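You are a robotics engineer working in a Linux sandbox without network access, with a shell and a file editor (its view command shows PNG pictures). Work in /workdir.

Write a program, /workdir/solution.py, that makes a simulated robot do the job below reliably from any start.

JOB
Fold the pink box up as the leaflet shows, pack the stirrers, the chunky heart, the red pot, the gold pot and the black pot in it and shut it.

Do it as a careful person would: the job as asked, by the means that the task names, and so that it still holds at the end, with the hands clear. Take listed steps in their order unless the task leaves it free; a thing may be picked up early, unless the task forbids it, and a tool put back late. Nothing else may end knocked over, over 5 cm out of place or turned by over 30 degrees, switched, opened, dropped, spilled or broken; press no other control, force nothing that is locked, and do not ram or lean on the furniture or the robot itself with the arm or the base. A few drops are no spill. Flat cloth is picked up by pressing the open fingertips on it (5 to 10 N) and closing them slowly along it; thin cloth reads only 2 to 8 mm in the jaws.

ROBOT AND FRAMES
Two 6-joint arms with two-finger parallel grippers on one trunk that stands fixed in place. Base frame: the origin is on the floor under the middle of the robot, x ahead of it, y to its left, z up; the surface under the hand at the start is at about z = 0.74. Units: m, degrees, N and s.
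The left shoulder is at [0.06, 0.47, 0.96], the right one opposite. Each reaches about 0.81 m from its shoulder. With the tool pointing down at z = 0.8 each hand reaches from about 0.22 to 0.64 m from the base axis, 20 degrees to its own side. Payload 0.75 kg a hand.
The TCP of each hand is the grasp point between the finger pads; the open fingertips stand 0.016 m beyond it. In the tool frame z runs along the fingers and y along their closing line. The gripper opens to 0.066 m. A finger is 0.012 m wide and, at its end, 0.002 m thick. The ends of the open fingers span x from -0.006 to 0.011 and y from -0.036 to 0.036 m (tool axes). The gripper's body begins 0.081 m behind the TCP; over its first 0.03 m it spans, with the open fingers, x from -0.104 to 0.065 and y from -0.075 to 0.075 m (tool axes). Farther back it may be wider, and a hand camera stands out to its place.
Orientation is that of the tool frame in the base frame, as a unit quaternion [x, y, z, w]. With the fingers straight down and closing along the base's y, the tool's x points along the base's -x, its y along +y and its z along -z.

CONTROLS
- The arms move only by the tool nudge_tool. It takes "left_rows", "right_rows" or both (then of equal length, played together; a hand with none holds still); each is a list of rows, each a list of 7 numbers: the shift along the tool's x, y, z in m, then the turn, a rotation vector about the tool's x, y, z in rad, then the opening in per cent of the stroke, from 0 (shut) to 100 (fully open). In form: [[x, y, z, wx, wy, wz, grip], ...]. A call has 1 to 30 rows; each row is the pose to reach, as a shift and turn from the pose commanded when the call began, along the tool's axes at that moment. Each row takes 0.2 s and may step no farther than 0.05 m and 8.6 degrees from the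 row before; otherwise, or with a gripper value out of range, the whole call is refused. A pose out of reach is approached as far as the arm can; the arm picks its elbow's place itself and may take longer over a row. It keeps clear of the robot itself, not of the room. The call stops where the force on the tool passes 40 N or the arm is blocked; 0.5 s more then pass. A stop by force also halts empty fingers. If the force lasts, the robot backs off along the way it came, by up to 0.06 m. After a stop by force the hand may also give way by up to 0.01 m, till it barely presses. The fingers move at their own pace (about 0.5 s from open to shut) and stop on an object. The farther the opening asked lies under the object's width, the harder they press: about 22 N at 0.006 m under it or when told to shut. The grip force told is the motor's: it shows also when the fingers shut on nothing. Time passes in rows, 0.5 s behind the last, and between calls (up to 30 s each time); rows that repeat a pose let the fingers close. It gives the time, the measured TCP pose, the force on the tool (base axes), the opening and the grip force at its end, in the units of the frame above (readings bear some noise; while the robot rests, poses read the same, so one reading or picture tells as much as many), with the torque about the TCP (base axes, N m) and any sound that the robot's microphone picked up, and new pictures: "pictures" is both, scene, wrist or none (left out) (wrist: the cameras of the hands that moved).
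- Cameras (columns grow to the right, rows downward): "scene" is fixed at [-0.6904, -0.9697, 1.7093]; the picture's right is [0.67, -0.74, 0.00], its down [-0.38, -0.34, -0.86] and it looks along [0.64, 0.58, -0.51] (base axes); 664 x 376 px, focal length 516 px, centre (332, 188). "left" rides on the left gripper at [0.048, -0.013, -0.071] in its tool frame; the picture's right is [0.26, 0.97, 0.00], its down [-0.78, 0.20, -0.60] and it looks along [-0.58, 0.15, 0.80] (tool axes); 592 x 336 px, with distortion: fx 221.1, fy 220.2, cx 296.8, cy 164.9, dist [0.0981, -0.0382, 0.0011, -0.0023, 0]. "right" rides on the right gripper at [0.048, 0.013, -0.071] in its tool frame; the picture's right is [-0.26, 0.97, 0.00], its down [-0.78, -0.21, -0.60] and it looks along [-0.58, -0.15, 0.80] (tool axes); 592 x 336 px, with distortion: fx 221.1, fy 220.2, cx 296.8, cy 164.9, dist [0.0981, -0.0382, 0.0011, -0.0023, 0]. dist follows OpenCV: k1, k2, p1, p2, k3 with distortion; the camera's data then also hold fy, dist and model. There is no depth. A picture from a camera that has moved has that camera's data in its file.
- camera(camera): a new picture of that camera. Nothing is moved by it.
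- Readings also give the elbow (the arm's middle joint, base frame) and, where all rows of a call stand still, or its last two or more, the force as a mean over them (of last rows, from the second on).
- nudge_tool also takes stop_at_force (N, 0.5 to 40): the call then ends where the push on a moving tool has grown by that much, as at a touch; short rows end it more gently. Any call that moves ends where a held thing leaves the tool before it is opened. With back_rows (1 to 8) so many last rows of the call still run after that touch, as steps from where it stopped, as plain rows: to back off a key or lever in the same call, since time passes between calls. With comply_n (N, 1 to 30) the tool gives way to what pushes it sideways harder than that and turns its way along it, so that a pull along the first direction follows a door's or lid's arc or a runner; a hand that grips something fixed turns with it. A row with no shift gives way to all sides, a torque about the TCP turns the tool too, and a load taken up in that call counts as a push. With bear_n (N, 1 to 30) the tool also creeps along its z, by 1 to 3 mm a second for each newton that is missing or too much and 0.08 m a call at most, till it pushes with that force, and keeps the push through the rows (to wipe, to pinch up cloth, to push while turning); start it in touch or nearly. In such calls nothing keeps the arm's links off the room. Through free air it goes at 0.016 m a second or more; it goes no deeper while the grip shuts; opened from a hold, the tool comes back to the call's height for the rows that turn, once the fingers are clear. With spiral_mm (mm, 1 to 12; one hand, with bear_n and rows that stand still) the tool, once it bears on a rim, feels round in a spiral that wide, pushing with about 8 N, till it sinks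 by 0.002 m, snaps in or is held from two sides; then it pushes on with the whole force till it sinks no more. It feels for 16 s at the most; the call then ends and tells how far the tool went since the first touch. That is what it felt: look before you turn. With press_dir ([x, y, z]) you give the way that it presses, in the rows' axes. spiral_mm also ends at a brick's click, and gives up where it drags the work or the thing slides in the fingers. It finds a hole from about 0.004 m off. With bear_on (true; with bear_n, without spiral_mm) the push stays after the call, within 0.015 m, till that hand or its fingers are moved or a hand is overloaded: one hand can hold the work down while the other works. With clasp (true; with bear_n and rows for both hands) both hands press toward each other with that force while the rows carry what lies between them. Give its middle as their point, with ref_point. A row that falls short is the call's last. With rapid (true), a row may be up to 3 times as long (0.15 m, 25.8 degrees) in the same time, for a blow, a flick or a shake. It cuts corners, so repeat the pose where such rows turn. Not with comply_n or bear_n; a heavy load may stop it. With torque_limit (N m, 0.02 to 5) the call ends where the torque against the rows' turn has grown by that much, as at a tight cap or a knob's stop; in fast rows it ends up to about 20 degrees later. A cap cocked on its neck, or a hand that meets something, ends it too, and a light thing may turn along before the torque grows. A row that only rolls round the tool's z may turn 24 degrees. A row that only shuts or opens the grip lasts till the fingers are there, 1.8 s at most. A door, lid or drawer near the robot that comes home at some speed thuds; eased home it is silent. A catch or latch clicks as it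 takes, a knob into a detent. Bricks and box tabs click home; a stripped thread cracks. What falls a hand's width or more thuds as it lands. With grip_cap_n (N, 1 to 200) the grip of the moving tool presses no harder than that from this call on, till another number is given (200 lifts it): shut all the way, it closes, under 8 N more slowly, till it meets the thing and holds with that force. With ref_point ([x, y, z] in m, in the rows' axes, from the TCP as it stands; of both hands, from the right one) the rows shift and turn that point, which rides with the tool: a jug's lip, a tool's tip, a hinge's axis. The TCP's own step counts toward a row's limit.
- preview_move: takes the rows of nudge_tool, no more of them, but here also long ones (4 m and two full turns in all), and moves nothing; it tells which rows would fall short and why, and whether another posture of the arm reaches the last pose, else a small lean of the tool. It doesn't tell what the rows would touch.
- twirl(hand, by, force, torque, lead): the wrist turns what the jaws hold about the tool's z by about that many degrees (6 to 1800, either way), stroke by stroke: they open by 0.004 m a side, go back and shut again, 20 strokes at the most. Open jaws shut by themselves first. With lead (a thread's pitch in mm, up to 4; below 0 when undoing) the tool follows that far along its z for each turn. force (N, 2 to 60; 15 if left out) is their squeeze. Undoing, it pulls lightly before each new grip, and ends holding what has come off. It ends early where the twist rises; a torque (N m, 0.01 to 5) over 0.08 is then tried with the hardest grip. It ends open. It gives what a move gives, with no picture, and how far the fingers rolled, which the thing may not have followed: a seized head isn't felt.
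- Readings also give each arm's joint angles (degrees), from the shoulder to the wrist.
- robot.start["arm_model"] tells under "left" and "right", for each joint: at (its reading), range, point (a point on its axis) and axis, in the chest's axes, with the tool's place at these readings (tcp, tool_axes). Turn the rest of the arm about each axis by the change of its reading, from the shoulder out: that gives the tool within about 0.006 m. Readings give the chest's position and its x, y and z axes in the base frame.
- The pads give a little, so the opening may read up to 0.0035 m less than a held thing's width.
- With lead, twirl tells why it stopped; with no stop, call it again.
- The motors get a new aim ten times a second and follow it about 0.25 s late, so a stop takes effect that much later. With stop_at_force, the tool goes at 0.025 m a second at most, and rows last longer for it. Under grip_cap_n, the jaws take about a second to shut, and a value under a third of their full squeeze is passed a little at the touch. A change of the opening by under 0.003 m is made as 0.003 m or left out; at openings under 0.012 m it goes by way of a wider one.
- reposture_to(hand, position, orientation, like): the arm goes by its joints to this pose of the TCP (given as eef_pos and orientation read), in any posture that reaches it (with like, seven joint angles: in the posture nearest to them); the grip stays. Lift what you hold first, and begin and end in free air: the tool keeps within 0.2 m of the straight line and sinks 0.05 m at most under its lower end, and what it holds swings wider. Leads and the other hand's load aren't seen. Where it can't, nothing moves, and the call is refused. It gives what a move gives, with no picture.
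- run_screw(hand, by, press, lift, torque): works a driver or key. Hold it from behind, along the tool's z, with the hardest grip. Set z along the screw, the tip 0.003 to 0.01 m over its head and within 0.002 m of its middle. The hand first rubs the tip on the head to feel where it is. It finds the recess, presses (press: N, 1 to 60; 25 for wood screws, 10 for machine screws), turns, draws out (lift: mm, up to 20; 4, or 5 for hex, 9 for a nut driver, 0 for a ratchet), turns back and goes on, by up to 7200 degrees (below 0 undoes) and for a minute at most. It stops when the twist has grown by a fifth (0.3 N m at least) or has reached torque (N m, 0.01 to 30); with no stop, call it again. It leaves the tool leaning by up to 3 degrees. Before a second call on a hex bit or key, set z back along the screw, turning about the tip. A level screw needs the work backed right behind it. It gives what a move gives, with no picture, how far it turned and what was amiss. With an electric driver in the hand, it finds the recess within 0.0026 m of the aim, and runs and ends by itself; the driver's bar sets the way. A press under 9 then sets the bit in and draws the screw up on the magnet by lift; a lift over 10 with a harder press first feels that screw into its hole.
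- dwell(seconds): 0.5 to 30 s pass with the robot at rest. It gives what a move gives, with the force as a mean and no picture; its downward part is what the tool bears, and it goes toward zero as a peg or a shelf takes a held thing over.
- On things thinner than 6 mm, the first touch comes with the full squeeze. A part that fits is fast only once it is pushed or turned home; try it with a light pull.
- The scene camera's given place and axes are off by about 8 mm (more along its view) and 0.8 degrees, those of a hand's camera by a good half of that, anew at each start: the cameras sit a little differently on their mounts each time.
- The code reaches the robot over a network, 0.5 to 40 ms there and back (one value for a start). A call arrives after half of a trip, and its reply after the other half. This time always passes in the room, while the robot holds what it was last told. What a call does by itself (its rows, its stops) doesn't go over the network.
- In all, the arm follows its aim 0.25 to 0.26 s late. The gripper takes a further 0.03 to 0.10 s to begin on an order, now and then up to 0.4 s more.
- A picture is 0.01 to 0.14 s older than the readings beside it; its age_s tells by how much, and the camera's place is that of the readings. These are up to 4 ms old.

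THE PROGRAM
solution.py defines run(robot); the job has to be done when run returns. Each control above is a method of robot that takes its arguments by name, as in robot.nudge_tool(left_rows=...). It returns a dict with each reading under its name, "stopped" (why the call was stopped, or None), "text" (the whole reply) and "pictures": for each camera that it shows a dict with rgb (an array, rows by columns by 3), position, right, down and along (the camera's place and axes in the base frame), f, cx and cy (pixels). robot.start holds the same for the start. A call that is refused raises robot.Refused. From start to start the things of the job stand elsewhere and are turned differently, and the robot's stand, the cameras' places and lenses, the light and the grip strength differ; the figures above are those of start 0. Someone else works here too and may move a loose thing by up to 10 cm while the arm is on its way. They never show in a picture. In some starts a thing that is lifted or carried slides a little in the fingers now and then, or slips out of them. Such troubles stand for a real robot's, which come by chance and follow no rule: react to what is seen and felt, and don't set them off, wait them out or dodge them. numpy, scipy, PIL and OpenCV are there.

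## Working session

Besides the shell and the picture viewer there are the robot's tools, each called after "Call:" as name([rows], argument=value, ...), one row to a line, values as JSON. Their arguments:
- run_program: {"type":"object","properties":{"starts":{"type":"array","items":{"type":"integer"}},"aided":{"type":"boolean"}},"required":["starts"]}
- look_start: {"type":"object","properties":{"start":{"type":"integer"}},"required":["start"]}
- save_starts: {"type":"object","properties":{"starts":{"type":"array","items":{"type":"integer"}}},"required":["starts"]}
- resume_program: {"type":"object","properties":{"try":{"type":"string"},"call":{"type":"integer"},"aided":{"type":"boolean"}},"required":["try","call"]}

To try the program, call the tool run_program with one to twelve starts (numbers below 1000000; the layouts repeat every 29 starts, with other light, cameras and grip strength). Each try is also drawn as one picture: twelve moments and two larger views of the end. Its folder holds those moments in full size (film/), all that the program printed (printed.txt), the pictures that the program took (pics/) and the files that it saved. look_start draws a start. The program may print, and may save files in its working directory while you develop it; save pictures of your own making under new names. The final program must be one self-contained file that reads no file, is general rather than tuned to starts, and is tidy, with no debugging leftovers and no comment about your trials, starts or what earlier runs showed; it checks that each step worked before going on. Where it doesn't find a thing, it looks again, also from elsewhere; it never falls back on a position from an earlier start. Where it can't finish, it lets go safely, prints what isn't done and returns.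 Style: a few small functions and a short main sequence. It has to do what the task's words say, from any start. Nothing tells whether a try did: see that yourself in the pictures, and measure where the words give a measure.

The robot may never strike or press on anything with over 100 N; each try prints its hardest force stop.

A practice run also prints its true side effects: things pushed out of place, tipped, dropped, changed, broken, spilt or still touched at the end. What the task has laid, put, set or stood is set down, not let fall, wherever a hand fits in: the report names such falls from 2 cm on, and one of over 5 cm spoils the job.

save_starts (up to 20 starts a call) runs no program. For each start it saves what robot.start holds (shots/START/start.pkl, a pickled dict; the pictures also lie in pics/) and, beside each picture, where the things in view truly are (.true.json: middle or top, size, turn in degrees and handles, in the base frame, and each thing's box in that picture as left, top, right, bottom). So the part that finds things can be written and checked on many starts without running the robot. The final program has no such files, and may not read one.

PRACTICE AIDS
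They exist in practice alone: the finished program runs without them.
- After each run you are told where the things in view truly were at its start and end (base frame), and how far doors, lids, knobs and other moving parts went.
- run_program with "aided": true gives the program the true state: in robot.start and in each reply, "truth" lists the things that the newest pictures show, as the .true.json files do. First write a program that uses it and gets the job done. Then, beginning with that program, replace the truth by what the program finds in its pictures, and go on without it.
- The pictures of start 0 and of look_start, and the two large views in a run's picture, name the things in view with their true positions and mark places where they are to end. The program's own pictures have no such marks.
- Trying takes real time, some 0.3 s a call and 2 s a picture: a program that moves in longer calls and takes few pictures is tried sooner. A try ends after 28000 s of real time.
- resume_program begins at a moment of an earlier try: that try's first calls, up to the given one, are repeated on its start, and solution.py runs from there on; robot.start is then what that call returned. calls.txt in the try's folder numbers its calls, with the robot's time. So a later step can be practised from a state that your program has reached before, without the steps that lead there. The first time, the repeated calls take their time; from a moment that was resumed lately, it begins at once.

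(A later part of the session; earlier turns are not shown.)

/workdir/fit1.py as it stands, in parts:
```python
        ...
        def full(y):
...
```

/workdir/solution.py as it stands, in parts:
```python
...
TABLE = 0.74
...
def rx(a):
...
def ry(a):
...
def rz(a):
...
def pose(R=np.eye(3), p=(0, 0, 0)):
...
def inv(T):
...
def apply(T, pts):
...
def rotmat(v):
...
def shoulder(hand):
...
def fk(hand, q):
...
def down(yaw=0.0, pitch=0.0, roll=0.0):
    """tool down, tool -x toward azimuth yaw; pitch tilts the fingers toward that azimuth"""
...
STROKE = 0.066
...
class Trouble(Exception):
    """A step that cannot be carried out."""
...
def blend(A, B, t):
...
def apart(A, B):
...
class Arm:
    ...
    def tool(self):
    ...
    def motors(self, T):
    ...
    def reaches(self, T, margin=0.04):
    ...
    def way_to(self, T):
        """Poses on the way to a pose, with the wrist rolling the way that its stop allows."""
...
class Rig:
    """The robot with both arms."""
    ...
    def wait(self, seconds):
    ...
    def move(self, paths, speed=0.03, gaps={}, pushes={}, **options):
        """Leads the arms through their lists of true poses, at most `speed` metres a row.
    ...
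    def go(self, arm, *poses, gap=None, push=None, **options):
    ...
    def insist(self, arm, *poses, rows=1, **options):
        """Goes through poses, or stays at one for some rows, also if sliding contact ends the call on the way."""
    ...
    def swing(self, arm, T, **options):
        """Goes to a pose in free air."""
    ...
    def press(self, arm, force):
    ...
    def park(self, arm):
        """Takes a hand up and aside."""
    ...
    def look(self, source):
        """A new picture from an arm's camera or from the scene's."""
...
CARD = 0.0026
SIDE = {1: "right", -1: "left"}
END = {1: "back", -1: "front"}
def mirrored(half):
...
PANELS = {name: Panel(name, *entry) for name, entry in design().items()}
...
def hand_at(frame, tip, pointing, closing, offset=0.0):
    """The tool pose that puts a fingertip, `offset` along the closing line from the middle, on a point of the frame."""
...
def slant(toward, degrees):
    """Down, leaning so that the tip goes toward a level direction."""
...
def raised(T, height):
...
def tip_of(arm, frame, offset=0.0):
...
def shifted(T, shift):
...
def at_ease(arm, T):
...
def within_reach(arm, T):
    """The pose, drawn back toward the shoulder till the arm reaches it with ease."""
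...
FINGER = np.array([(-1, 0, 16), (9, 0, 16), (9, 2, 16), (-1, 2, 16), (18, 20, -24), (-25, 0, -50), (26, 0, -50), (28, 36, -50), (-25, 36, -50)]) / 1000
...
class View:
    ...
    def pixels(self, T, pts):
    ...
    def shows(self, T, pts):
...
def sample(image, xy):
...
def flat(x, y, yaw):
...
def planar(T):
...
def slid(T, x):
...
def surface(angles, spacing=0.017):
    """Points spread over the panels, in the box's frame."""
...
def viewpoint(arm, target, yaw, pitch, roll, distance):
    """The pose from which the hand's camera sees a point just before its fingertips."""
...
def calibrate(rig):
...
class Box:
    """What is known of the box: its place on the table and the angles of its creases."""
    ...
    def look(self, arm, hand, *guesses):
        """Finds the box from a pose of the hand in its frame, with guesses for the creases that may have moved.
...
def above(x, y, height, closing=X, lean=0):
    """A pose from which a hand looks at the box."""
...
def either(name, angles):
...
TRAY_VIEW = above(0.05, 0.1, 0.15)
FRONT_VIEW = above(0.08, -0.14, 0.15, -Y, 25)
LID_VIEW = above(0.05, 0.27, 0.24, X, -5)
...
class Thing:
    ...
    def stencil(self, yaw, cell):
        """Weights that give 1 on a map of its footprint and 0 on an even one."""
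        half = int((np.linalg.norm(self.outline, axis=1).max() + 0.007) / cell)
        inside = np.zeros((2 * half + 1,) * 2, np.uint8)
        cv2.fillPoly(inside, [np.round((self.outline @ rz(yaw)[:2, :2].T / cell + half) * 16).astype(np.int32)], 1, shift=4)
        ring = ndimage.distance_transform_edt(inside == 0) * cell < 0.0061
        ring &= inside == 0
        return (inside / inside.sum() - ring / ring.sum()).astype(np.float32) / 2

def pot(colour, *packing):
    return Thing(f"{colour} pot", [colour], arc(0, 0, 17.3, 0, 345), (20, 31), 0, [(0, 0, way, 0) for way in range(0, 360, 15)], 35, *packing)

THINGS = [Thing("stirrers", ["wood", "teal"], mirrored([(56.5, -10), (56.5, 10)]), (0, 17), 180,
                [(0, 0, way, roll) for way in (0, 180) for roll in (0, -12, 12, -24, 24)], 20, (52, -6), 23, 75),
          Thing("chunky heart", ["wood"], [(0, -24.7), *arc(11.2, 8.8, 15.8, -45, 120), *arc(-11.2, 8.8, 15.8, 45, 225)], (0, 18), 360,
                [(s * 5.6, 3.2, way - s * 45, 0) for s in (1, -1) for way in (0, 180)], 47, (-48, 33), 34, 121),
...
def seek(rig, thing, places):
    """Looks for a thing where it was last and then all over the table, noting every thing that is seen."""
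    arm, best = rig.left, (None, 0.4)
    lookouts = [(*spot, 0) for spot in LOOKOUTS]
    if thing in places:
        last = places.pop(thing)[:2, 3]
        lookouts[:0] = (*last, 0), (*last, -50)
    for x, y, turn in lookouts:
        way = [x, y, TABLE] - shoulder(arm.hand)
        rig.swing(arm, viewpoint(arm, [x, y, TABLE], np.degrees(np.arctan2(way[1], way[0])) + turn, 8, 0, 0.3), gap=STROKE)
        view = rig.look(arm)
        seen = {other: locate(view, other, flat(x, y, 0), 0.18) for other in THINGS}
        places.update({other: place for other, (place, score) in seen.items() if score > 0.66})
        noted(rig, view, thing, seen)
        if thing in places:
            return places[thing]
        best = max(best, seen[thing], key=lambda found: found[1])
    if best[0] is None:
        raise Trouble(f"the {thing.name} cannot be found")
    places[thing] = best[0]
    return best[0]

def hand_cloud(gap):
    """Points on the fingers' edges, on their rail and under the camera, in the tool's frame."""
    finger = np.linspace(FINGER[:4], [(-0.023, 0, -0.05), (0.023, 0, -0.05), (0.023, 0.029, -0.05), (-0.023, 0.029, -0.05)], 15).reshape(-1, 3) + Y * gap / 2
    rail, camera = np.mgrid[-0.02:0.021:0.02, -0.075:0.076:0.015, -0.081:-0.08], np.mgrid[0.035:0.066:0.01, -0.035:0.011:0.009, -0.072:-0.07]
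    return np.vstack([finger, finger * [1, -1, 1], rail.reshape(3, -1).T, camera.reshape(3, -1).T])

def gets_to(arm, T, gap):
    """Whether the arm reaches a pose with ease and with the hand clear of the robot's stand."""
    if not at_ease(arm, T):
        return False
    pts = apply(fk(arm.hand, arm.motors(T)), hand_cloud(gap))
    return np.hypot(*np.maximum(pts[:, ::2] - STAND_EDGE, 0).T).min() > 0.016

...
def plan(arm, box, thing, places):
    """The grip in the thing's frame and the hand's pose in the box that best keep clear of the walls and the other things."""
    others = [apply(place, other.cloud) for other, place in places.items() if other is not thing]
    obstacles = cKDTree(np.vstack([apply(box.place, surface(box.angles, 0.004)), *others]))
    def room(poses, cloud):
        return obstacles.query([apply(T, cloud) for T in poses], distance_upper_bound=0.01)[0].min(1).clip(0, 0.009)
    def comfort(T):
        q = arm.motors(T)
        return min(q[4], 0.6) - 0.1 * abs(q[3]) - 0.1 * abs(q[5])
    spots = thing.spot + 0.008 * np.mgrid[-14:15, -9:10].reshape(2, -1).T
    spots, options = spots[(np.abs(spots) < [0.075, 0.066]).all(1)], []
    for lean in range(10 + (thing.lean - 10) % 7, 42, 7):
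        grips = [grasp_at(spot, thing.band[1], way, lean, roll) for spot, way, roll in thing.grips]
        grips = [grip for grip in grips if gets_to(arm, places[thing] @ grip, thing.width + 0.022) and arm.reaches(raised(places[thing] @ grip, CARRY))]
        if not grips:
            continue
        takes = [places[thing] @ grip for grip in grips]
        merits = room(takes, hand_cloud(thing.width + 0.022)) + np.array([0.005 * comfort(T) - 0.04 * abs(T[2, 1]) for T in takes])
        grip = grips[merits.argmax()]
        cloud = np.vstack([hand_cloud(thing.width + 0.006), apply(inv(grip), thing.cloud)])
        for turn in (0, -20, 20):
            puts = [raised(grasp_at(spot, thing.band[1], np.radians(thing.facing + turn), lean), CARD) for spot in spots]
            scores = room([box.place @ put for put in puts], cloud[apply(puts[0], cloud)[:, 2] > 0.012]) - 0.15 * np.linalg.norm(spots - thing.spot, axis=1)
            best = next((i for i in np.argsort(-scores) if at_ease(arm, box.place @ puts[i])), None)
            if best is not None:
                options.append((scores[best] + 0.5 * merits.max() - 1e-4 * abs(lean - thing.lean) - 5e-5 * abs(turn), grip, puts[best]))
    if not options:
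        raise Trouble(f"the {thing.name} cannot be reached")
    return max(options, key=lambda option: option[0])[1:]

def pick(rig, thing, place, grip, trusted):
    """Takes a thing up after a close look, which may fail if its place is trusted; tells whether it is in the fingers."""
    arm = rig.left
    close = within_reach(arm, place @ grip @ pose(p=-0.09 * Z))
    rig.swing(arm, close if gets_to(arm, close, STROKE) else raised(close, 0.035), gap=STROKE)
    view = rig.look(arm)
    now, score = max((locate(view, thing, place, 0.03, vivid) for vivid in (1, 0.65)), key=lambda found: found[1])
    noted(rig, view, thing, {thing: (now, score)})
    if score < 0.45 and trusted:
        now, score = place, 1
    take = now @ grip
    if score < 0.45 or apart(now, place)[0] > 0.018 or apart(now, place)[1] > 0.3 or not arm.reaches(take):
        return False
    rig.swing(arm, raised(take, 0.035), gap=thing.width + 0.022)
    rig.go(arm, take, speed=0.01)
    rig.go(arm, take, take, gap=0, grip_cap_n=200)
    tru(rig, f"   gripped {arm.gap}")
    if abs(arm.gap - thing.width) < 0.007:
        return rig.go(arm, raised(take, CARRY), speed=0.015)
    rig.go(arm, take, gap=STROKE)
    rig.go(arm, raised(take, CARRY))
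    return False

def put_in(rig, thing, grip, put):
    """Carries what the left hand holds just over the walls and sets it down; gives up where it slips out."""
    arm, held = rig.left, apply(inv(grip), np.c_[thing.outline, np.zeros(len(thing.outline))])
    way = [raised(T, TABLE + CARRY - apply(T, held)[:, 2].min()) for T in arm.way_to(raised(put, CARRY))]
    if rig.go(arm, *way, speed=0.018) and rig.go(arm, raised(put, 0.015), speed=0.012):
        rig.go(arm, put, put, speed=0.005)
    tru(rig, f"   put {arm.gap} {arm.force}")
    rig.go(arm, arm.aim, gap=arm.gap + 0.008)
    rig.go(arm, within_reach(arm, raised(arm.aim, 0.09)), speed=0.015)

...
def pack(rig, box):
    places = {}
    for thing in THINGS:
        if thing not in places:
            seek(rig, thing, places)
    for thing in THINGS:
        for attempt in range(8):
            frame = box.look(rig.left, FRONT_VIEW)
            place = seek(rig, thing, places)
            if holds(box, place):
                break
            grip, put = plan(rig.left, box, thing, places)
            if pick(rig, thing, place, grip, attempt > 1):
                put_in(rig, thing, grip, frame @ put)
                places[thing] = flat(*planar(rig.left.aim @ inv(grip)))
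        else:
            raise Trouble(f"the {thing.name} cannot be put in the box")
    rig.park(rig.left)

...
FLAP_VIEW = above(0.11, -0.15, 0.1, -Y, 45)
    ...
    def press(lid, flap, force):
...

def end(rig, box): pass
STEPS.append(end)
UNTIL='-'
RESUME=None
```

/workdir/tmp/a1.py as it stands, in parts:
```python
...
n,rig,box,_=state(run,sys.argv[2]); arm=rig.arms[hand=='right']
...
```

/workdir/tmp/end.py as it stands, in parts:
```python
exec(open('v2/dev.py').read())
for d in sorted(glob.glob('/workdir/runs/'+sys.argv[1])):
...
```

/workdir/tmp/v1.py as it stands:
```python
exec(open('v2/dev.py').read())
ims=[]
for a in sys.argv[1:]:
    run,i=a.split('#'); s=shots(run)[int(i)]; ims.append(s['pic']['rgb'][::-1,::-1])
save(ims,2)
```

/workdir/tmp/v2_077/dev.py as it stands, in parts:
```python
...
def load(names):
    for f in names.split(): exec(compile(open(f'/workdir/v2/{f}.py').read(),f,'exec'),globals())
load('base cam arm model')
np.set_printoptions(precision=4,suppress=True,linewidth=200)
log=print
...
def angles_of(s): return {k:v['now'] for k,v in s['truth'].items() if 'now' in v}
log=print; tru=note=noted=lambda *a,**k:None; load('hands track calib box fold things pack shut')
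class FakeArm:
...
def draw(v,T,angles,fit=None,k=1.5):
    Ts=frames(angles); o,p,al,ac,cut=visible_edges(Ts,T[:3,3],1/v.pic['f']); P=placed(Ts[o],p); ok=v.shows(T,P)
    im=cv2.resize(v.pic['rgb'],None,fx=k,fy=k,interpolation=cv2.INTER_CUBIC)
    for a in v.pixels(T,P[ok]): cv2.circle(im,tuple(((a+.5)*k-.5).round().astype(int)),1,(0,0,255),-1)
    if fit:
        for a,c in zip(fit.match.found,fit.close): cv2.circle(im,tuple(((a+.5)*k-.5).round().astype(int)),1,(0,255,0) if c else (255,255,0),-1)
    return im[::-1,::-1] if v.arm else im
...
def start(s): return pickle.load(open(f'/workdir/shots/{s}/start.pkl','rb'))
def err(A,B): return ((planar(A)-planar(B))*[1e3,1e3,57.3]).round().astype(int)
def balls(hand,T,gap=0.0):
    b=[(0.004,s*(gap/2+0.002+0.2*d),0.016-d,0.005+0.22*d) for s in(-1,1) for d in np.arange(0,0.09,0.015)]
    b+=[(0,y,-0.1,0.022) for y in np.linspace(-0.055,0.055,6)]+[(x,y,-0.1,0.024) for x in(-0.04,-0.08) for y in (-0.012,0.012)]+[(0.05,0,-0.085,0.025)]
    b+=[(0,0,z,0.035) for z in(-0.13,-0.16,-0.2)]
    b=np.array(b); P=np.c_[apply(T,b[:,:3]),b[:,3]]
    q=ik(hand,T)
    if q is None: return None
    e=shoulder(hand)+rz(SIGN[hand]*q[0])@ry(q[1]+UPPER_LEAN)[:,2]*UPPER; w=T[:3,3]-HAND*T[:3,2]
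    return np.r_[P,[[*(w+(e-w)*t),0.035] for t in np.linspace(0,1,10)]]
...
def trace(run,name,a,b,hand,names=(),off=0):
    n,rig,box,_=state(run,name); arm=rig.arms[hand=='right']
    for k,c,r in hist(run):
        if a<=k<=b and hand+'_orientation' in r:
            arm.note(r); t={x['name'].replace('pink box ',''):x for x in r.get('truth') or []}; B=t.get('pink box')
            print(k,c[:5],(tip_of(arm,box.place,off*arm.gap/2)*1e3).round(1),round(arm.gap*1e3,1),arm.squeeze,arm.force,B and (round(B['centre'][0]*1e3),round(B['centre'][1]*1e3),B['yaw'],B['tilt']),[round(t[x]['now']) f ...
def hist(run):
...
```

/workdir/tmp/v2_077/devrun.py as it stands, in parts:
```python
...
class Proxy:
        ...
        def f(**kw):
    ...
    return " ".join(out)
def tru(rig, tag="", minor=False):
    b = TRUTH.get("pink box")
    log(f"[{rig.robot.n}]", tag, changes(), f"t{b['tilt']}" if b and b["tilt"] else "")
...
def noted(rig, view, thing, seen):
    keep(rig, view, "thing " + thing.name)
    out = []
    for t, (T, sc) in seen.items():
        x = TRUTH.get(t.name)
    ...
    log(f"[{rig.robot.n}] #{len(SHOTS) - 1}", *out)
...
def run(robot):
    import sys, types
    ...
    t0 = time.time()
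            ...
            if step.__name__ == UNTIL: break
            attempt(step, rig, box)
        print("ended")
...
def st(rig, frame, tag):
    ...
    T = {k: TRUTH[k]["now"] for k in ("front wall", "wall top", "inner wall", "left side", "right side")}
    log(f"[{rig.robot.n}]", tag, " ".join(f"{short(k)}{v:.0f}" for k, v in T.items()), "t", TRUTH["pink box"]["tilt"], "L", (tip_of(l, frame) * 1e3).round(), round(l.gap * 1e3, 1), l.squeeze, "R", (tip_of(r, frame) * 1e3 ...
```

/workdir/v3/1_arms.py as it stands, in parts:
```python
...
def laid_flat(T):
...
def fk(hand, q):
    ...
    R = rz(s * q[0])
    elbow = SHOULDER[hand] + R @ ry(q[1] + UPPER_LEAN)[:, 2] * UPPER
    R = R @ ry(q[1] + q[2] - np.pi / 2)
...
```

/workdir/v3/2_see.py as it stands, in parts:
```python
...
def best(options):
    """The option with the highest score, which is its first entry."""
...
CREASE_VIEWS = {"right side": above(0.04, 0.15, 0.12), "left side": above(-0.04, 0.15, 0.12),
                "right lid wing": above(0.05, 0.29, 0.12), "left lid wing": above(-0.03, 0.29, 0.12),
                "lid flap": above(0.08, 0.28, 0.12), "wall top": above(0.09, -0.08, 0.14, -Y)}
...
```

```bash
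cd /workdir && cat > v3/3_fold.py <<'EOF'
# ---------------------------------------------------------------------------------------------------- creasing flaps

# spots on each crease at which the right hand may stand astride it
STANCES = {"right side": [(0.0965, 0), (0.0965, 0.04), (0.0965, 0.07)], "left side": [(-0.0965, 0.04), (-0.0965, 0.07)],
           "right lid wing": [(0.0924, 0.22)], "left lid wing": [(-0.0924, 0.24)],
           "lid flap": [(0, 0.3005)], "wall top": [(0, -0.1444)]}


class Straddle:
    """The right hand astride a flap: one finger stands on the panel beside the crease, the other beyond the flap's edge."""

    def __init__(self, rig, frame, name):
        outward = PANELS[name].outward
        self.rig, self.arm, self.side = rig, rig.right, np.sign(outward @ (Y - X))
        self.width = 0.0494 if name == "wall top" else PANELS[name].width
        self.floor, self.inside, self.press = CARD, 0.009, 0
        stances = [frame @ pose(rz(np.arctan2(-outward[1], -outward[0])), [*spot, 0]) for spot in STANCES[name]]
        self.ease, self.frame = best([(self.room(T) - 0.06 * i, T) for i, T in enumerate(stances)])

    def at(self, lean, gap, height=0.0, further=0.0):
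        """The hand with its standing finger `inside` the crease, or a little further."""
        tip = [self.inside + further, 0, self.floor + height + 0.002 * np.sin(np.radians(max(lean, 0)))]
        return hand_at(self.frame, tip, slant(X, -lean), self.side * X, self.side * gap / 2)

    def room(self, stance):
        """How well, up to 1, a stance keeps the arm from being stretched and the hand from the robot's stand."""
        self.frame = stance
        poses = self.at(0, STROKE, 0.075), self.at(-2.5, STROKE), self.at(44, 0.045)
        elbow = min(self.arm.motors(T)[2] if self.arm.reaches(T) else -9 for T in poses)
        return min(1, (elbow - 0.35) / 0.35, (poses[0][0, 3] - 0.255) / 0.02)

    def most_lean(self):
        return next((lean for lean in range(44, 12, -4) if self.arm.reaches(self.at(lean, 0.02, further=0.004))), 12)

    def push(self):
        """The push of the standing finger, eased where the reading nears the robot's limit."""
        self.press *= 0.8 if np.linalg.norm(self.arm.force) > 31 else 1
        return -self.press * Z

    def seat(self, rest, press, inside):
        """Stands one finger on the panel and closes the other on the flap's edge; gives how far that stands out."""
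        rig, arm, lean = self.rig, self.arm, -2.5 if rest < 4 else -1.0
        span = self.width * np.cos(np.radians(rest))
        self.press, self.inside = press, min(inside, max(STROKE - span - 0.008, (STROKE - span) * 0.55))
        wide = min(STROKE, span + self.inside + 0.01)
        rig.swing(arm, self.at(lean, wide, 0.075), gap=wide)
        rig.go(arm, self.at(lean, wide, 0.012))
        rig.go(arm, self.at(lean, wide), speed=0.006, push=-5 * Z)
        self.floor = arm.tip(self.frame, self.side * wide / 2)[2]
        rig.go(arm, *[self.at(lean, wide)] * 2, push=-press * Z)
        gaps = np.linspace(wide, span + self.inside - 0.002, 4)[1:]
        rig.go(arm, *[self.at(lean, gap) for gap in gaps], gap=gaps, grip_cap_n=10)
        tru(rig, f"   seat floor {self.floor * 1e3:.1f} gap {arm.gap * 1e3:.1f}/{(span + self.inside) * 1e3:.1f} {arm.squeeze}")  # DEV
        return span

    def stroke(self, rest, top):
        """Rolls the hand about the standing finger, so that the other one lifts the flap's edge by friction."""
        rig, arm = self.rig, self.arm
        span = self.seat(rest, 25, 0.009)
        rig.go(arm, arm.aim, gap=span - 0.006)
        for lean in np.arange(12, min(top, self.most_lean()) + 1, 8):
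            rig.go(arm, self.at(lean, arm.gap, further=0.002), gap=arm.gap - 0.008, speed=0.006, push=self.push(),
                   grip_cap_n=11 - 0.13 * lean)
            if arm.squeeze < 1:
                break
        if arm.squeeze > 0.5:
            rig.wait(7)
        tru(rig, f"   stroke {lean} {arm.squeeze}")  # DEV
        self.leave(lean, arm.gap + 0.018)

    def opening(self, angle, lean):
        """The gap at which the outer finger holds the flap at an angle, by its face or by its tip."""
        angle, lean = np.radians([angle, lean])
        rise, tilt = CARD / 2 + 0.002 * np.sin(lean), angle - lean
        face = self.width * np.cos(tilt) + CARD / 2 * np.sin(tilt) + self.inside * np.cos(lean) - rise * np.sin(lean)
        if angle <= np.pi / 2:
            return face
        return max(face, (CARD / 2 + self.inside * np.sin(angle) + rise * np.cos(angle)) / np.sin(tilt))

    def turn_over(self, rest, top):
        """Closes on a flap that is well up and rolls it over, then holds it till the crease has set."""
        self.seat(rest, 20, 0.04)
        top = min(top, 70 + 2600 * self.inside)
        upright = min(90, top - 10)
        angles = np.r_[np.linspace(rest, upright, 4)[1:], np.linspace(upright, top, 7)[1:]]
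        leans = np.interp(angles, [min(70, rest), 130], [-1, min(40, self.most_lean())])
        gaps = np.array([self.opening(*state) for state in zip(angles, leans)])
        for part in np.split(np.arange(9), [3, 5, 7]):
            self.rig.insist(self.arm, *[self.at(leans[i], gaps[i]) for i in part], gap=gaps[part] - 0.0015, speed=0.005,
                            push=self.push(), grip_cap_n=14)
        self.rig.wait(9)
        tru(self.rig, f"   over {top:.0f} {self.arm.squeeze}")  # DEV
        self.leave(leans[-1], self.opening(0.55 * top, 10) + 0.008)

    def leave(self, lean, gap):
        rig, arm, gap = self.rig, self.arm, min(STROKE, gap)
        rig.go(arm, *[self.at(lean, arm.gap)] * 2, gap=arm.gap, push=-8 * Z)
        rig.go(arm, self.at(0.3 * lean, gap, 0.002), gap=[gap], speed=0.008, push=0 * Z)
        rig.go(arm, self.at(0, gap, 0.08))


def crease(rig, box, name, goal, top):
    """Bends a flap, as far as `top` degrees, until it springs back to no less than the goal."""
    rest = box.angles.get(name, 0)
    for slack in np.arange(-5, 6).clip(0):
        frame = box.look(rig.right, CREASE_VIEWS[name], *either(name, np.arange(rest, max(0.7 * top, rest + 1), 15)))
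        rest = box.angles[name]
        if rest >= goal - slack:
            return
        if rest > 33:
            Straddle(rig, frame, name).turn_over(rest, top)
        else:
            Straddle(rig, frame, name).stroke(max(rest, 0), min(top, 44))
    raise Trouble(f"the {name} does not stay folded")


def slide_box(rig, box, x, y):
    """Slides the box, squared up, to a place by one of its raised side walls; gives its frame there."""
    arm, goal = rig.right, flat(x, y, np.pi)
    s = max(SIDE, key=lambda s: (box.angles.get(f"{SIDE[s]} side", 0) > 55, s * (box.place[0, 3] - 0.355)))
    wall, grip = f"{SIDE[s]} side", hand_at(np.eye(4), [s * 0.0965, 0.03, 0.026], -Z, X)
    for _ in range(4):
        frame = box.look(arm, CREASE_VIEWS[wall])
        distance, turn = apart(box.place, goal)
        if distance < 0.008 and turn < 0.06:
            return frame
        astride = frame @ shifted(grip, s * X * max(0.051 * np.cos(np.radians(box.angles[wall])) - 0.018, 0))
        rig.swing(arm, raised(astride, 0.07), gap=0.054)
        rig.go(arm, astride)
        rig.go(arm, frame @ grip, gap=0, grip_cap_n=200)
        way = [blend(frame, goal @ inv(box.place) @ frame, t) @ grip for t in (0.2, 0.4, 0.6, 0.8, 1, 1)]
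        rig.go(arm, *way, speed=0.015)
        box.place = laid_flat(arm.aim @ inv(grip))
        rig.go(arm, arm.aim, gap=0.045)
        rig.go(arm, raised(arm.aim, 0.07))
    raise Trouble("the box does not slide to its place")


def pin(rig, arm, frame, spot, toward, lean, force):
    """Holds the box down with the fingertips."""
    def at(height):
        return hand_at(frame, [*spot, height], slant(toward, lean), -Y)

    rig.swing(arm, at(0.1), gap=0)
    rig.go(arm, at(0.015))
    rig.go(arm, at(CARD), speed=0.006, push=-5 * Z)
    rig.go(arm, *[at(arm.tip(frame)[2])] * 2, push=-force * Z)


def unpin(rig, arm):
    rig.go(arm, raised(arm.aim, 0.003), push=0 * Z)
    rig.go(arm, raised(arm.aim @ pose(p=-0.06 * Z), 0.045))


# ---------------------------------------------------------------------------------------------------------- the tray

def raise_sides(rig, box):
    """Creases the side wall that is easier to get at, and the other one after sliding the box to a good place."""
    first = max(SIDE, key=lambda s: Straddle(rig, box.place, f"{SIDE[s]} side").ease)
    goals, tops, places = {1: 72, -1: 81}, {1: 127, -1: 142}, {1: 0.394, -1: 0.345}
    crease(rig, box, f"{SIDE[first]} side", 62, tops[first])
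    for s in (-first, first):
        if box.angles.get(f"{SIDE[s]} side", 0) < goals[s]:
            slide_box(rig, box, places[s], -0.2)
            crease(rig, box, f"{SIDE[s]} side", goals[s], tops[s])
    slide_box(rig, box, 0.36, -0.2)


def swing_ear(rig, frame, s, t, leaning, rest, top=148):
    """Pinches an ear from above, sets its leaning wall upright and swings it about its crease."""
    def at(angle, side, wall=88.0, height=0.028):
        root = [s * (0.0965 + 0.04 * np.cos(np.radians(wall))), t * 0.0832, 0]
        return hand_at(frame @ pose(rz(s * t * np.radians(angle)), root), [0, t * 0.034, height], -Z, side * X)

    arm = rig.right
    side = min((1, -1), key=lambda side: abs(arm.motors(arm.within_reach(at((rest + top) / 2, side)))[5]))
    rig.swing(arm, at(rest, side, leaning, 0.09), gap=0.034)
    rig.go(arm, at(rest, side, leaning))
    rig.go(arm, at(rest, side), gap=0, grip_cap_n=200)
    rig.go(arm, *[at(angle, side) for angle in np.linspace(rest, top, 13)], speed=0.012)
    rig.wait(8)
    rig.go(arm, *[at(angle, side) for angle in np.linspace(top, 0.6 * top, 5)[1:]])
    rig.go(arm, at(0.6 * top, side, leaning), gap=0.02)
    rig.go(arm, raised(arm.aim, 0.07))


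def fold_ear(rig, box, frame, s, t):
    """Folds one ear in till it stays; gives the box's frame as last seen."""
    name = f"{SIDE[s]} {END[t]} ear"
    for _ in range(3):
        swing_ear(rig, frame, s, t, box.angles[f"{SIDE[s]} side"], box.angles.get(name, 0))
        box.angles[name] = 86
        frame = box.look(rig.right, TRAY_VIEW, *either(name, (0, 30, 60, 86)))
        if box.angles[name] > 76:
            return frame
    raise Trouble(f"the {name} does not stay folded")


def fold_ears(rig, box):
    for s in (-1, 1):
        frame = box.look(rig.right, TRAY_VIEW)
        pin(rig, rig.left, frame, (-s * 0.075, -0.183), Y, 35, 12)
        for t in (-s, s):
            frame = fold_ear(rig, box, frame, s, t)
        unpin(rig, rig.left)
    rig.park(rig.left)


def lift_front(rig, frame):
    """The left hand slips a finger under the inner wall's lifted edge and pushes the front wall upright."""
    def through(*spots, **options):
        rig.go(rig.left, *[hand_at(frame, [0, y, z], slant(Y, 40), -Y, STROKE / 2) for y, z in spots], **options)

    through((-0.215, 0.1), (-0.215, 0.012), gap=STROKE)
    through((-0.208, 0.002), (-0.188, 0.002), speed=0.004)
    through((-0.178, 0.012), (-0.164, 0.025), (-0.14, 0.035), (-0.115, 0.038), (-0.1, 0.04), (-0.0845, 0.04), speed=0.003)
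    rig.wait(8)
    tru(rig, "   front held")  # DEV
    through((-0.12, 0.04), (-0.19, 0.06), (-0.2, 0.13))


def raise_front(rig, box):
    for _ in range(3):
        crease(rig, box, "wall top", 9, 36)
        pin(rig, rig.right, box.place, (0, 0.03), -Y, 25, 22)
        lift_front(rig, box.look(rig.left, FRONT_VIEW))
        unpin(rig, rig.right)
        rig.park(rig.left)
        box.look(rig.right, CREASE_VIEWS["wall top"], *either("front wall", (0, 20, 40, 55)))
        if box.angles["front wall"] > 35:
            return
    raise Trouble("the front wall does not stay up")


def hold_near_wall(rig, frame):
    """The right hand sets the near side wall almost upright, as a stop for the front wall, and presses the box down by it."""
    grip = hand_at(frame @ pose(ry(np.radians(3)), [0.0965, 0, 0]), [0, 0.04, 0.022], slant(-Y, 8), -X)
    rig.swing(rig.right, raised(grip, 0.08), gap=0.054)
    rig.go(rig.right, grip)
    rig.go(rig.right, grip, gap=0, grip_cap_n=200)
    rig.press(rig.right, -15 * Z)


def astride_front(frame, inward, height, lean, gap):
    """The left hand with its leading fingertip inside the front crease and above the table, all in mm."""
    tilt = rx(np.radians(lean))
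    return hand_at(frame, [-0.07, inward / 1000 - 0.0865, height / 1000], tilt @ slant(-X, 10), tilt @ -Y, -gap / 2000)


def roll_over(rig, frame, hooked):
    """The left hand's leading finger lays the inner wall over and down while the other one backs the front wall.

    An inner wall that is `hooked` over already is taken from above. The hand ends pinching both walls; this tells
    whether they lie together."""
    def through(*steps, push=0, speed=0.003):
        for step in steps:
            rig.insist(arm, astride_front(frame, *step), gap=[step[3] / 1000], speed=speed, push=-push * Z)
        tru(rig, f"   roll {steps[-1][:2]} {(arm.tip(frame, -arm.gap / 2)[1:] * 1e3 + [86.5, 0]).round()} {arm.gap} {arm.squeeze} {arm.force}")  # DEV

    arm = rig.left
    if hooked:
        rig.swing(arm, astride_front(frame, -15, 140, 38, 66), gap=STROKE)
        through((-15, 78, 38, 66), (30, 76, 38, 66), (44, 72, 34, 58), speed=0.006)
    else:
        rig.swing(arm, astride_front(frame, -92, 140, 25, 60), gap=0.06)
        through((-92, 76, 25, 60), (-70, 76, 25, 60), (-45, 84, 25, 60), (-14, 94, 25, 60), speed=0.02)
        through((5, 94, 25, 60), (22, 88, 25, 60), (33, 76, 25, 60))
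    through((35, 62, 25, 54), (34, 50, 25, 45), push=10)
    for push in (10, 16, 22):
        through((33, 34, 22, 40), (33, 33, 22, 40), push=push)
        if arm.tip(frame, -arm.gap / 2)[2] < 0.038:
            break
    through((31, 22, 14, 35), (26, 15, 8, 29), (15, 13, 0, 18), push=4)
    for lift in (0, 3, 6):
        rig.insist(arm, astride_front(frame, 8, 13, 0, 9), rows=3, gap=0, grip_cap_n=200, push=lift * Z)
        rig.wait(4)
        tru(rig, f"   pinched {arm.gap} {arm.tip(frame)}")  # DEV
        if arm.gap < 0.011:
            return True
    return False


def seat_tabs(rig, pinch, top):
    """Under the right hand's press, the left hand's pinch slides the tabs over their slots and lets them drop in."""
    rig.insist(rig.left, pinch, rows=4, gap=0)
    for force in (8, 0, -6):
        rig.insist(rig.right, top, rows=4, push=-force * Z)
        if rig.left.gap < 0.0089:
            break
    rig.insist(rig.right, top, rows=4, push=-31 * Z)
    rig.insist(rig.left, pinch, rows=5, gap=0.014)


def press_tabs(rig, frame):
    """The right hand presses on the double wall's ridge, which it finds by how deep it sinks, till both tabs click."""
    def top(height):
        return hand_at(frame, [0.08, ridge, height], slant(-Y, 20) + slant(-X, 18) + Z, -X - 0.4 * Y)

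    left, right = rig.arms
    pinch, ridge = left.aim, -0.0815
    rig.swing(right, top(0.08), gap=0)
    for _ in range(8):
        rig.insist(right, top(0.064), push=0 * Z)
        rig.insist(left, pinch, rows=3, gap=0.013, push=0 * Z)
        st(rig, frame, "loose")  # DEV
        for force in (4, 16, 30):
            rig.insist(right, top(0.055), rows=4, push=-force * Z)
        st(rig, frame, "pressed")  # DEV
        _, y, z = right.tip(frame)
        if z < 0.048:
            rig.insist(right, raised(right.tool(), 0.068 - z), push=0 * Z)
        else:
            seat_tabs(rig, pinch, top(0.055))
            st(rig, frame, "open")  # DEV
            if rig.clicks >= 2:
                rig.insist(left, pinch, gap=0.02)
                rig.insist(right, top(0.053), rows=4, push=-33 * Z)
                st(rig, frame, "free")  # DEV
                break
        if z < 0.0535:
            ridge += -0.0025 if y > ridge + 0.006 else 0.002
    unpin(rig, right)


def roll_inner_wall(rig, box):
    closed = {"front wall": 90, "wall top": 92, "inner wall": 87, "left side": 90, "right side": 90}
    sprung = [{"front wall": 53, "wall top": top, "inner wall": inner, "left side": 77, "right side": 77}
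              for top, inner in ((15, 0), (40, 12), (45, 35), (40, 65))]
    for _ in range(3):
        frame = slide_box(rig, box, 0.386, -0.075)
        hold_near_wall(rig, frame)
        hooked = box.angles["wall top"] + box.angles.get("inner wall", 0) > 45
        pinched = roll_over(rig, box.look(rig.left, FRONT_VIEW, {"right side": 87}), hooked)
        rig.go(rig.right, rig.right.aim, gap=0.04, push=0 * Z)
        rig.go(rig.right, raised(rig.right.aim, 0.1))
        if pinched:
            press_tabs(rig, frame)
        rig.go(rig.left, rig.left.aim, gap=0.05)
        rig.park(rig.left)
        box.look(rig.right, CREASE_VIEWS["wall top"], closed, *sprung)
        if rig.clicks >= 2 and box.angles["front wall"] > 82:
            box.angles.update(closed)
            return
    raise Trouble("the inner wall's tabs do not click home")


# ----------------------------------------------------------------------------------------- the lid and the back wall

def crease_lid(rig, box):
    """Creases the lid's wings and flap while the table still backs the lid."""
    crease(rig, box, "left lid wing", 87, 152)
    slide_box(rig, box, 0.404, -0.08)
    crease(rig, box, "right lid wing", 87, 152)
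    crease(rig, box, "lid flap", 50, 103)
    slide_box(rig, box, 0.372, -0.07)


def on_lid(back, lid, along, out=0.0, flap=None):
    """The point (Y, z) on the lid or its flap, `out` beyond its middle plane, for the given angles of the creases."""
    lengths = np.array([0.0512, along] if flap is None else [0.0512, 0.1628, along])
    a = np.radians(np.cumsum([back, lid, flap][:len(lengths)]))
    return 0.0865 + lengths @ np.cos(a) + out * np.sin(a[-1]), CARD / 2 + lengths @ np.sin(a) - out * np.cos(a[-1])


def lift_lid(rig, box):
    """The right hand lifts the lid by its near wing till the back wall is upright, while the left one holds the box down."""
    def at(back, height=0.018):
        x = 0.0924 + height * np.cos(np.radians(box.angles["right lid wing"]))
        return hand_at(frame, [x, *on_lid(back, 0, 0.044, -height)], slant(Y, -5 + 0.58 * back), X)

    arm = rig.right
    frame, rest = box.look(arm, CREASE_VIEWS["right lid wing"]), box.angles.get("back wall", 0)
    rig.swing(arm, at(rest, 0.1), gap=0.036)
    pin(rig, rig.left, frame, (-0.025, -0.015), Y - 0.4 * X, 27, 22)
    rig.go(arm, at(rest))
    rig.go(arm, at(rest), at(rest), gap=0, grip_cap_n=14)
    rig.go(arm, *[at(back) for back in np.linspace(rest, 90, 13)[1:]], speed=0.006)
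    rig.wait(8)
    tru(rig, "   back held")  # DEV
    rig.go(arm, *[at(back) for back in np.linspace(90, 55, 5)[1:]], speed=0.01)
    rig.go(arm, arm.aim, gap=0.03)
    rig.go(arm, at(55, 0.04), raised(at(55, 0.04), 0.07))
    rig.park(arm)
    unpin(rig, rig.left)
    rig.park(rig.left)


def raise_back(rig, box):
    for _ in range(3):
        lift_lid(rig, box)
        box.angles["back wall"] = 36
        box.look(rig.right, LID_VIEW, *either("back wall", range(0, 50, 7)))
        if box.angles["back wall"] > 20:
            rig.park(rig.right)
            return
    raise Trouble("the back wall does not come up")


EOF
cat > v3/4_pack.py <<'EOF'
# ------------------------------------------------------------------------------------------------ the things to pack

def arc(x, y, radius, start, end):
    return [(x + radius * np.cos(a), y + radius * np.sin(a)) for a in np.radians(np.arange(start, end + 1, 15))]


class Thing:
    """A thing's look, its grips and its berth in the box, given in mm and degrees.

    It shows its colours, the last one in its middle, between the heights of `band`, and looks the same after a turn
    by `period`. A grip is (x, y, azimuth, roll). The berth is a spot with the hand's lean and azimuth there."""

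    def __init__(self, name, colours, outline, band, period, width, grips, berth):
        self.name, self.colours, self.period = name, colours, period
        self.outline, self.band, self.width = np.array(outline) / 1000, np.array(band) / 1000, width / 1000
        self.grips = [(np.array([x, y]) / 1000, *np.radians([azimuth, roll])) for x, y, azimuth, roll in grips]
        self.spot, (self.lean, self.facing) = np.array(berth[:2]) / 1000, berth[2:]
        rim = np.vstack([np.linspace(a, b, int(np.linalg.norm(b - a) / 0.005) + 1, endpoint=False)
                         for a, b in zip(self.outline, np.roll(self.outline, -1, 0))])
        self.cloud = np.vstack([np.c_[rim * size, np.full(len(rim), self.band[1] * level)]
                                for size, level in ((1, 0.6), (1, 1), (0.5, 1))])

    def stencil(self, yaw, cell):
        """Weights that give 1 on a map of its footprint and 0 on an even one."""
        half = int((np.linalg.norm(self.outline, axis=1).max() + 0.007) / cell)
        inside = np.zeros((2 * half + 1,) * 2, np.uint8)
        corners = self.outline @ rz(yaw)[:2, :2].T / cell + half
        cv2.fillPoly(inside, [np.round(corners * 16).astype(np.int32)], 1, shift=4)
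        ring = (ndimage.distance_transform_edt(inside == 0) * cell < 0.0061) & (inside == 0)
        return (inside / inside.sum() - ring / ring.sum()).astype(np.float32) / 2


def pot(colour, berth):
    grips = [(0, 0, azimuth, 0) for azimuth in range(0, 360, 15)]
    return Thing(f"{colour} pot", [colour], arc(0, 0, 17.3, 0, 345), (20, 31), 0, 35, grips, berth)


THINGS = [Thing("stirrers", ["wood", "teal"], mirrored([(56.5, -10), (56.5, 10)]), (0, 17), 180, 20,
                [(0, 0, azimuth, roll) for azimuth in (0, 180) for roll in (0, -12, 12, -24, 24)], (52, -6, 23, 75)),
          Thing("chunky heart", ["wood"], [(0, -24.7), *arc(11.2, 8.8, 15.8, -45, 120), *arc(-11.2, 8.8, 15.8, 45, 225)],
                (0, 18), 360, 47, [(s * 5.6, 3.2, azimuth - s * 45, 0) for s in (1, -1) for azimuth in (0, 180)],
                (-48, 33, 34, 121)),
          pot("red", (14, 50, 24, 120)), pot("gold", (-42, -42, 13, 90)), pot("black", (4, -3, 21, 130))]


def coloured(view, colours, vivid):
    """+1 where the picture has one of the colours, at least so vivid, -1 elsewhere and 0 where the fingers hide it."""
    r, g, b = np.moveaxis(cv2.GaussianBlur(view.pic["rgb"].astype(np.float32), (0, 0), 0.7), 2, 0)
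    value = np.maximum(r, np.maximum(g, b)) + 5
    warm, yellow = (r - g) / value, (g - b) / value
    masks = {"red": warm > 0.55 * vivid,
             "gold": (yellow > 0.38 * vivid) & (warm > 0.15 * vivid),
             "black": (value * vivid < 0.55 * np.median(value[view.free > 0])) & (np.abs(warm) < 0.25),
             "wood": (yellow > 0.14 * vivid) & (yellow < 0.45) & (warm > 0) & (warm < 0.33),
             "teal": warm < -0.35}
    return view.free * (2 * np.any([masks[colour] for colour in colours], 0).astype(np.float32) - 1)


def locate(view, thing, near, span, vivid=1.0):
    """How well, up to 1, and where within `span` of a guess the thing's footprint suits the picture best."""
    whole, middle = coloured(view, thing.colours, vivid), coloured(view, thing.colours[-1:], vivid)
    camera, fine_turns = view.camera(), range(-8, 9, 2) if thing.period else [0]
    for cell, reach, turns in ((0.002, span, range(0, thing.period + 1, 10)), (0.0007, 0.005, fine_turns)):
        count = int((reach + 0.066) / cell)
        ys, xs = cell * np.mgrid[-count:count + 1, -count:count + 1]
        layers = [apply(near, np.stack([xs, ys, np.full_like(xs, z)], -1)) for z in thing.band]
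        footprint = np.minimum(*[sample(whole, view.pixels(camera, pts)) * view.shows(camera, pts) for pts in layers])
        weight = (0.8 + 0.2 * sample(middle, view.pixels(camera, layers[1]))) * (np.maximum(abs(xs), abs(ys)) <= reach)
        options = []
        for yaw in np.radians(turns):
            scores = weight * cv2.filter2D(footprint, -1, thing.stencil(yaw, cell), borderType=cv2.BORDER_CONSTANT)
            options.append((scores.max(), slid(near, [xs.flat[scores.argmax()], ys.flat[scores.argmax()], yaw])))
        score, near = best(options)
    return score, near


# ----------------------------------------------------------------------------------------------------------- packing

CARRY = 0.07
STAND_EDGE = np.array([0.17, 0.833])
# spots that together give the left hand's camera a view of all that it reaches of the table
LOOKOUTS = [(0.38, 0.17), (0.53, 0.2), (0.37, 0.33), (0.33, 0.04), (0.5, 0.06),
            (0.52, 0.38), (0.27, 0.2), (0.38, -0.08), (0.62, 0.25), (0.3, 0.45)]


def seek(rig, thing, places):
    """Looks for a thing where it was last and then all over the table, noting the place of every thing that is seen."""
    arm, likeliest = rig.left, (0.4, None)
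    lookouts = [(x, y, 0) for x, y in LOOKOUTS]
    if thing in places:
        x, y = places.pop(thing)[:2, 3]
        lookouts[:0] = (x, y, 0), (x, y, -50)
    for x, y, turn in lookouts:
        way = [x, y, TABLE] - SHOULDER[arm.hand]
        rig.swing(arm, viewpoint(arm, [x, y, TABLE], np.degrees(np.arctan2(way[1], way[0])) + turn, 8, 0, 0.3), gap=STROKE)
        view = rig.look(arm)
        seen = {other: locate(view, other, flat(x, y, 0), 0.18) for other in THINGS}
        places.update({other: place for other, (score, place) in seen.items() if score > 0.66})
        noted(rig, view, thing, seen)  # DEV
        if thing in places:
            return places[thing]
        likeliest = best([likeliest, seen[thing]])
    if likeliest[1] is None:
        raise Trouble(f"the {thing.name} cannot be found")
    return places.setdefault(thing, likeliest[1])


def hand_cloud(gap):
    """Points on the fingers' edges, on their rail and under the camera, in the tool's frame."""
    root = [(-0.023, 0, -0.05), (0.023, 0, -0.05), (0.023, 0.029, -0.05), (-0.023, 0.029, -0.05)]
    finger = np.linspace(FINGER[:4], root, 15).reshape(-1, 3) + Y * gap / 2
    rail = np.mgrid[-0.02:0.021:0.02, -0.075:0.076:0.015, -0.081:-0.08].reshape(3, -1).T
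    camera = np.mgrid[0.035:0.066:0.01, -0.035:0.011:0.009, -0.072:-0.07].reshape(3, -1).T
    return np.vstack([finger, finger * [1, -1, 1], rail, camera])


def gets_to(arm, T, gap):
    """Whether the arm reaches a pose with ease and with the hand clear of the robot's stand."""
    if not arm.at_ease(T):
        return False
    pts = apply(fk(arm.hand, arm.motors(T)), hand_cloud(gap))
    return np.hypot(*np.maximum(pts[:, ::2] - STAND_EDGE, 0).T).min() > 0.016


def grasp_at(thing, lean, spot, azimuth, roll=0.0):
    """The hand on a thing that stands on a spot, with the camera on the side of the wrist."""
    way, height = rz(azimuth)[:, 0], thing.band[1]
    middle, pointing = pose(rotmat(roll * way), [*spot, height / 2 + 0.008 * abs(roll)]), slant(way, lean)
    return hand_at(middle, pointing * (0.3 * height - 0.001), pointing, np.cross(Z, way))


def room(obstacles, poses, cloud):
    """The clearance of a cloud of points at each pose, as far as it matters."""
    return obstacles.query([apply(T, cloud) for T in poses], distance_upper_bound=0.01)[0].min(1).clip(0, 0.009)


def grip_options(arm, obstacles, thing, place, lean):
    """The grips in the thing's frame that the arm gets to, rated by their clearance, the wrist's ease and their roll."""
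    options, gap = [], thing.width + 0.022
    for grip in (grasp_at(thing, lean, *grip) for grip in thing.grips):
        take = place @ grip
        if gets_to(arm, take, gap) and arm.reaches(raised(take, CARRY)):
            q = arm.motors(take)
            ease = min(q[4], 0.6) - 0.1 * abs(q[3]) - 0.1 * abs(q[5])
            options.append((room(obstacles, [take], hand_cloud(gap))[0] + 0.005 * ease - 0.04 * abs(take[2, 1]), grip))
    return options


def put_options(arm, obstacles, box, thing, grip, lean):
    """The hand's poses in the box that the arm reaches, rated by their clearance and their nearness to the berth."""
    spots, options = thing.spot + 0.008 * np.mgrid[-14:15, -9:10].reshape(2, -1).T, []
    spots = spots[(np.abs(spots) < [0.075, 0.066]).all(1)]
    cloud = np.vstack([hand_cloud(thing.width + 0.006), apply(inv(grip), thing.cloud)])
    for turn in (0, -20, 20):
        puts = [raised(grasp_at(thing, lean, spot, np.radians(thing.facing + turn)), CARD) for spot in spots]
        scores = room(obstacles, [box.place @ put for put in puts], cloud[apply(puts[0], cloud)[:, 2] > 0.012])
        scores -= 0.15 * np.linalg.norm(spots - thing.spot, axis=1) + 5e-5 * abs(turn)
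        chosen = next((i for i in np.argsort(-scores) if arm.at_ease(box.place @ puts[i])), None)
        if chosen is not None:
            options.append((scores[chosen], puts[chosen]))
    return options


def plan(arm, box, thing, places):
    """The grip in the thing's frame and the hand's pose in the box that best keep clear of the walls and the others."""
    others = [apply(place, other.cloud) for other, place in places.items() if other is not thing]
    obstacles, options = cKDTree(np.vstack([apply(box.place, surface(box.angles, 0.004)), *others])), []
    for lean in range(10 + (thing.lean - 10) % 7, 42, 7):
        grips = grip_options(arm, obstacles, thing, places[thing], lean)
        if grips:
            merit, grip = best(grips)
            options += [(score + 0.5 * merit - 1e-4 * abs(lean - thing.lean), grip, put)
                        for score, put in put_options(arm, obstacles, box, thing, grip, lean)]
    if not options:
        raise Trouble(f"the {thing.name} cannot be reached")
    return best(options)[1:]


def pick(rig, thing, place, grip, trusted):
    """Takes a thing up after a close look, which may fail if its place is trusted; tells whether it is in the fingers."""
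    arm = rig.left
    close = arm.within_reach(place @ grip @ pose(p=-0.09 * Z))
    rig.swing(arm, close if gets_to(arm, close, STROKE) else raised(close, 0.035), gap=STROKE)
    view = rig.look(arm)
    score, now = best([locate(view, thing, place, 0.03, vivid) for vivid in (1, 0.65)])
    noted(rig, view, thing, {thing: (score, now)})  # DEV
    if score < 0.45 and trusted:
        score, now = 1, place
    take, (distance, turn) = now @ grip, apart(now, place)
    if score < 0.45 or distance > 0.018 or turn > 0.3 or not arm.reaches(take):
        return False
    rig.swing(arm, raised(take, 0.035), gap=thing.width + 0.022)
    rig.go(arm, take, speed=0.01)
    rig.go(arm, take, take, gap=0, grip_cap_n=200)
    tru(rig, f"   gripped {arm.gap}")  # DEV
    if abs(arm.gap - thing.width) < 0.007:
        return rig.go(arm, raised(take, CARRY), speed=0.015)
    rig.go(arm, take, gap=STROKE)
    rig.go(arm, raised(take, CARRY))
    return False


def put_in(rig, thing, grip, put):
    """Carries what the left hand holds just over the walls and sets it down; gives up where it slips out."""
    arm, underside = rig.left, apply(inv(grip), np.c_[thing.outline, np.zeros(len(thing.outline))])
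    way = [raised(T, TABLE + CARRY - apply(T, underside)[:, 2].min()) for T in arm.way_to(raised(put, CARRY))]
    if rig.go(arm, *way, speed=0.018) and rig.go(arm, raised(put, 0.015), speed=0.012):
        rig.go(arm, put, put, speed=0.005)
    tru(rig, f"   put {arm.gap} {arm.force}")  # DEV
    rig.go(arm, arm.aim, gap=arm.gap + 0.008)
    rig.go(arm, arm.within_reach(raised(arm.aim, 0.09)), speed=0.015)


def pack_one(rig, box, thing, places):
    """Puts a thing in the box, again and again till it is seen there."""
    for attempt in range(8):
        frame = box.look(rig.left, FRONT_VIEW)
        place = seek(rig, thing, places)
        if (np.abs(apply(inv(box.place), place[:3, 3])[:2]) < [0.09, 0.078]).all():
            return
        grip, put = plan(rig.left, box, thing, places)
        if pick(rig, thing, place, grip, trusted=attempt > 1):
            put_in(rig, thing, grip, frame @ put)
            places[thing] = laid_flat(rig.left.aim @ inv(grip))
    raise Trouble(f"the {thing.name} cannot be put in the box")


def pack_things(rig, box):
    places = {}
    for thing in THINGS:
        if thing not in places:
            seek(rig, thing, places)
    for thing in THINGS:
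        pack_one(rig, box, thing, places)
    rig.park(rig.left)


EOF
cat > v3/5_shut.py <<'EOF'
# -------------------------------------------------------------------------------------------------- shutting the lid

# the back wall's and the lid's angle, how far up the lid the right hand pushes, and the hand's lean
LID_PATH = [(55, 0, 0.14, 58), (75, 3, 0.13, 52), (88, 12, 0.125, 50), (89, 20, 0.113, 48), (89, 30, 0.1, 47),
            (89, 45, 0.066, 40), (89, 52, 0.058, 37), (89, 62, 0.06, 35), (89, 67, 0.06, 33)]


def behind_lid(frame, back, lid, along, lean, out=0.002):
    """The open right hand with one finger on the lid and the other behind the back wall."""
    return hand_at(frame, [0, *on_lid(back, lid, along, out)], slant(-Y, lean), -Y, STROKE / 2)


def before_box(frame, y, z):
    """The shut left hand, pointing at the box from the front."""
    return hand_at(frame, [0, y - 0.002, z], slant(Y, 42), -Y)


def lid_states(*states):
    return [{"back wall": back, "lid": lid, "lid flap": flap} for back, lid, flap in states]


def lower_lid(rig, box, frame):
    """The right hand brings the lid two thirds of the way down, while the left one keeps the box from sliding."""
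    left, right = rig.arms
    front = box.look(left, FRONT_VIEW)
    rig.swing(left, before_box(front, -0.12, 0.1), gap=0)
    rig.go(left, before_box(front, -0.11, 0.042))
    rig.go(left, before_box(front, -0.092, 0.042), speed=0.005)
    back, lid = box.angles["back wall"], box.angles.get("lid", 0)
    path = [step for step in LID_PATH[:-1] if step[0] + step[1] > back + lid + 10] + LID_PATH[-1:]
    along, lean = path[0][2] + 0.01, path[0][3] + 2
    rig.swing(right, behind_lid(frame, back, lid, along + 0.05, lean, 0.025), gap=STROKE)
    rig.go(right, behind_lid(frame, back, lid, along, lean, 0.02))
    rig.go(right, *[behind_lid(frame, *step) for step in [(back, lid, along, lean), *path]], speed=0.005)
    rig.go(left, before_box(front, -0.13, 0.06), before_box(front, -0.15, 0.12))
    box.angles.update({"back wall": 90, "lid": 61})


def tuck_flap(rig, box, frame, more):
    """The left hand pushes the flap in behind the front wall while the lid goes down; tells whether it is in."""
    def at(lid, flap, along, out=0.0012):
        return before_box(front, *on_lid(90, lid, along, out, flap))

    def push(lid, flap, force):
        return force * front[:3, :3] @ rx(np.radians(90 + lid + flap))[:, 2]

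    left, right = rig.arms
    front = box.look(left, FLAP_VIEW, *lid_states(*[(90, lid, box.angles["lid flap"]) for lid in (52, 61, 70)]))
    start, rest = box.angles["back wall"] + box.angles["lid"] - 90, box.angles["lid flap"]
    rig.swing(left, at(start, rest, 0.032, 0.04), gap=0)
    rig.go(left, at(start, rest, 0.032, 0.013))
    rig.go(left, *[at(start + 1, flap, 0.032) for flap in np.linspace(rest, 85, 4)], speed=0.004, push=push(start, 85, 3))
    tru(rig, f"   flap pushed {left.tip(front)}")  # DEV
    steps = [(start + 3, 103, 0.031, 32), (70, 112 + more, 0.03, 30), (75, 114 + more, 0.028, 28), (80, 111 + more, 0.024, 26)]
    rig.move({left: [at(lid, flap, along) for lid, flap, along, _ in steps],
              right: [behind_lid(frame, 89, lid + 4, 0.06, lean) for lid, _, _, lean in steps]},
             pushes={left: push(80, 100, 5)}, speed=0.005)
    tru(rig, f"   lid down {left.tip(front)}")  # DEV
    rig.go(left, before_box(front, -0.1, 0.07), push=0 * Z, speed=0.01)
    rig.go(left, before_box(front, -0.14, 0.11))
    box.look(left, FLAP_VIEW, *lid_states((88, 83, 92), (90, 74, 89), (88, 82, 60), (88, 88, 88)))
    y, z = on_lid(box.angles["back wall"], box.angles["lid"], PANELS["lid flap"].width, flap=box.angles["lid flap"])
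    log("flap tip", y, z)  # DEV
    return y > -0.084 and z < 0.05


def get_flap_in(rig, box, frame):
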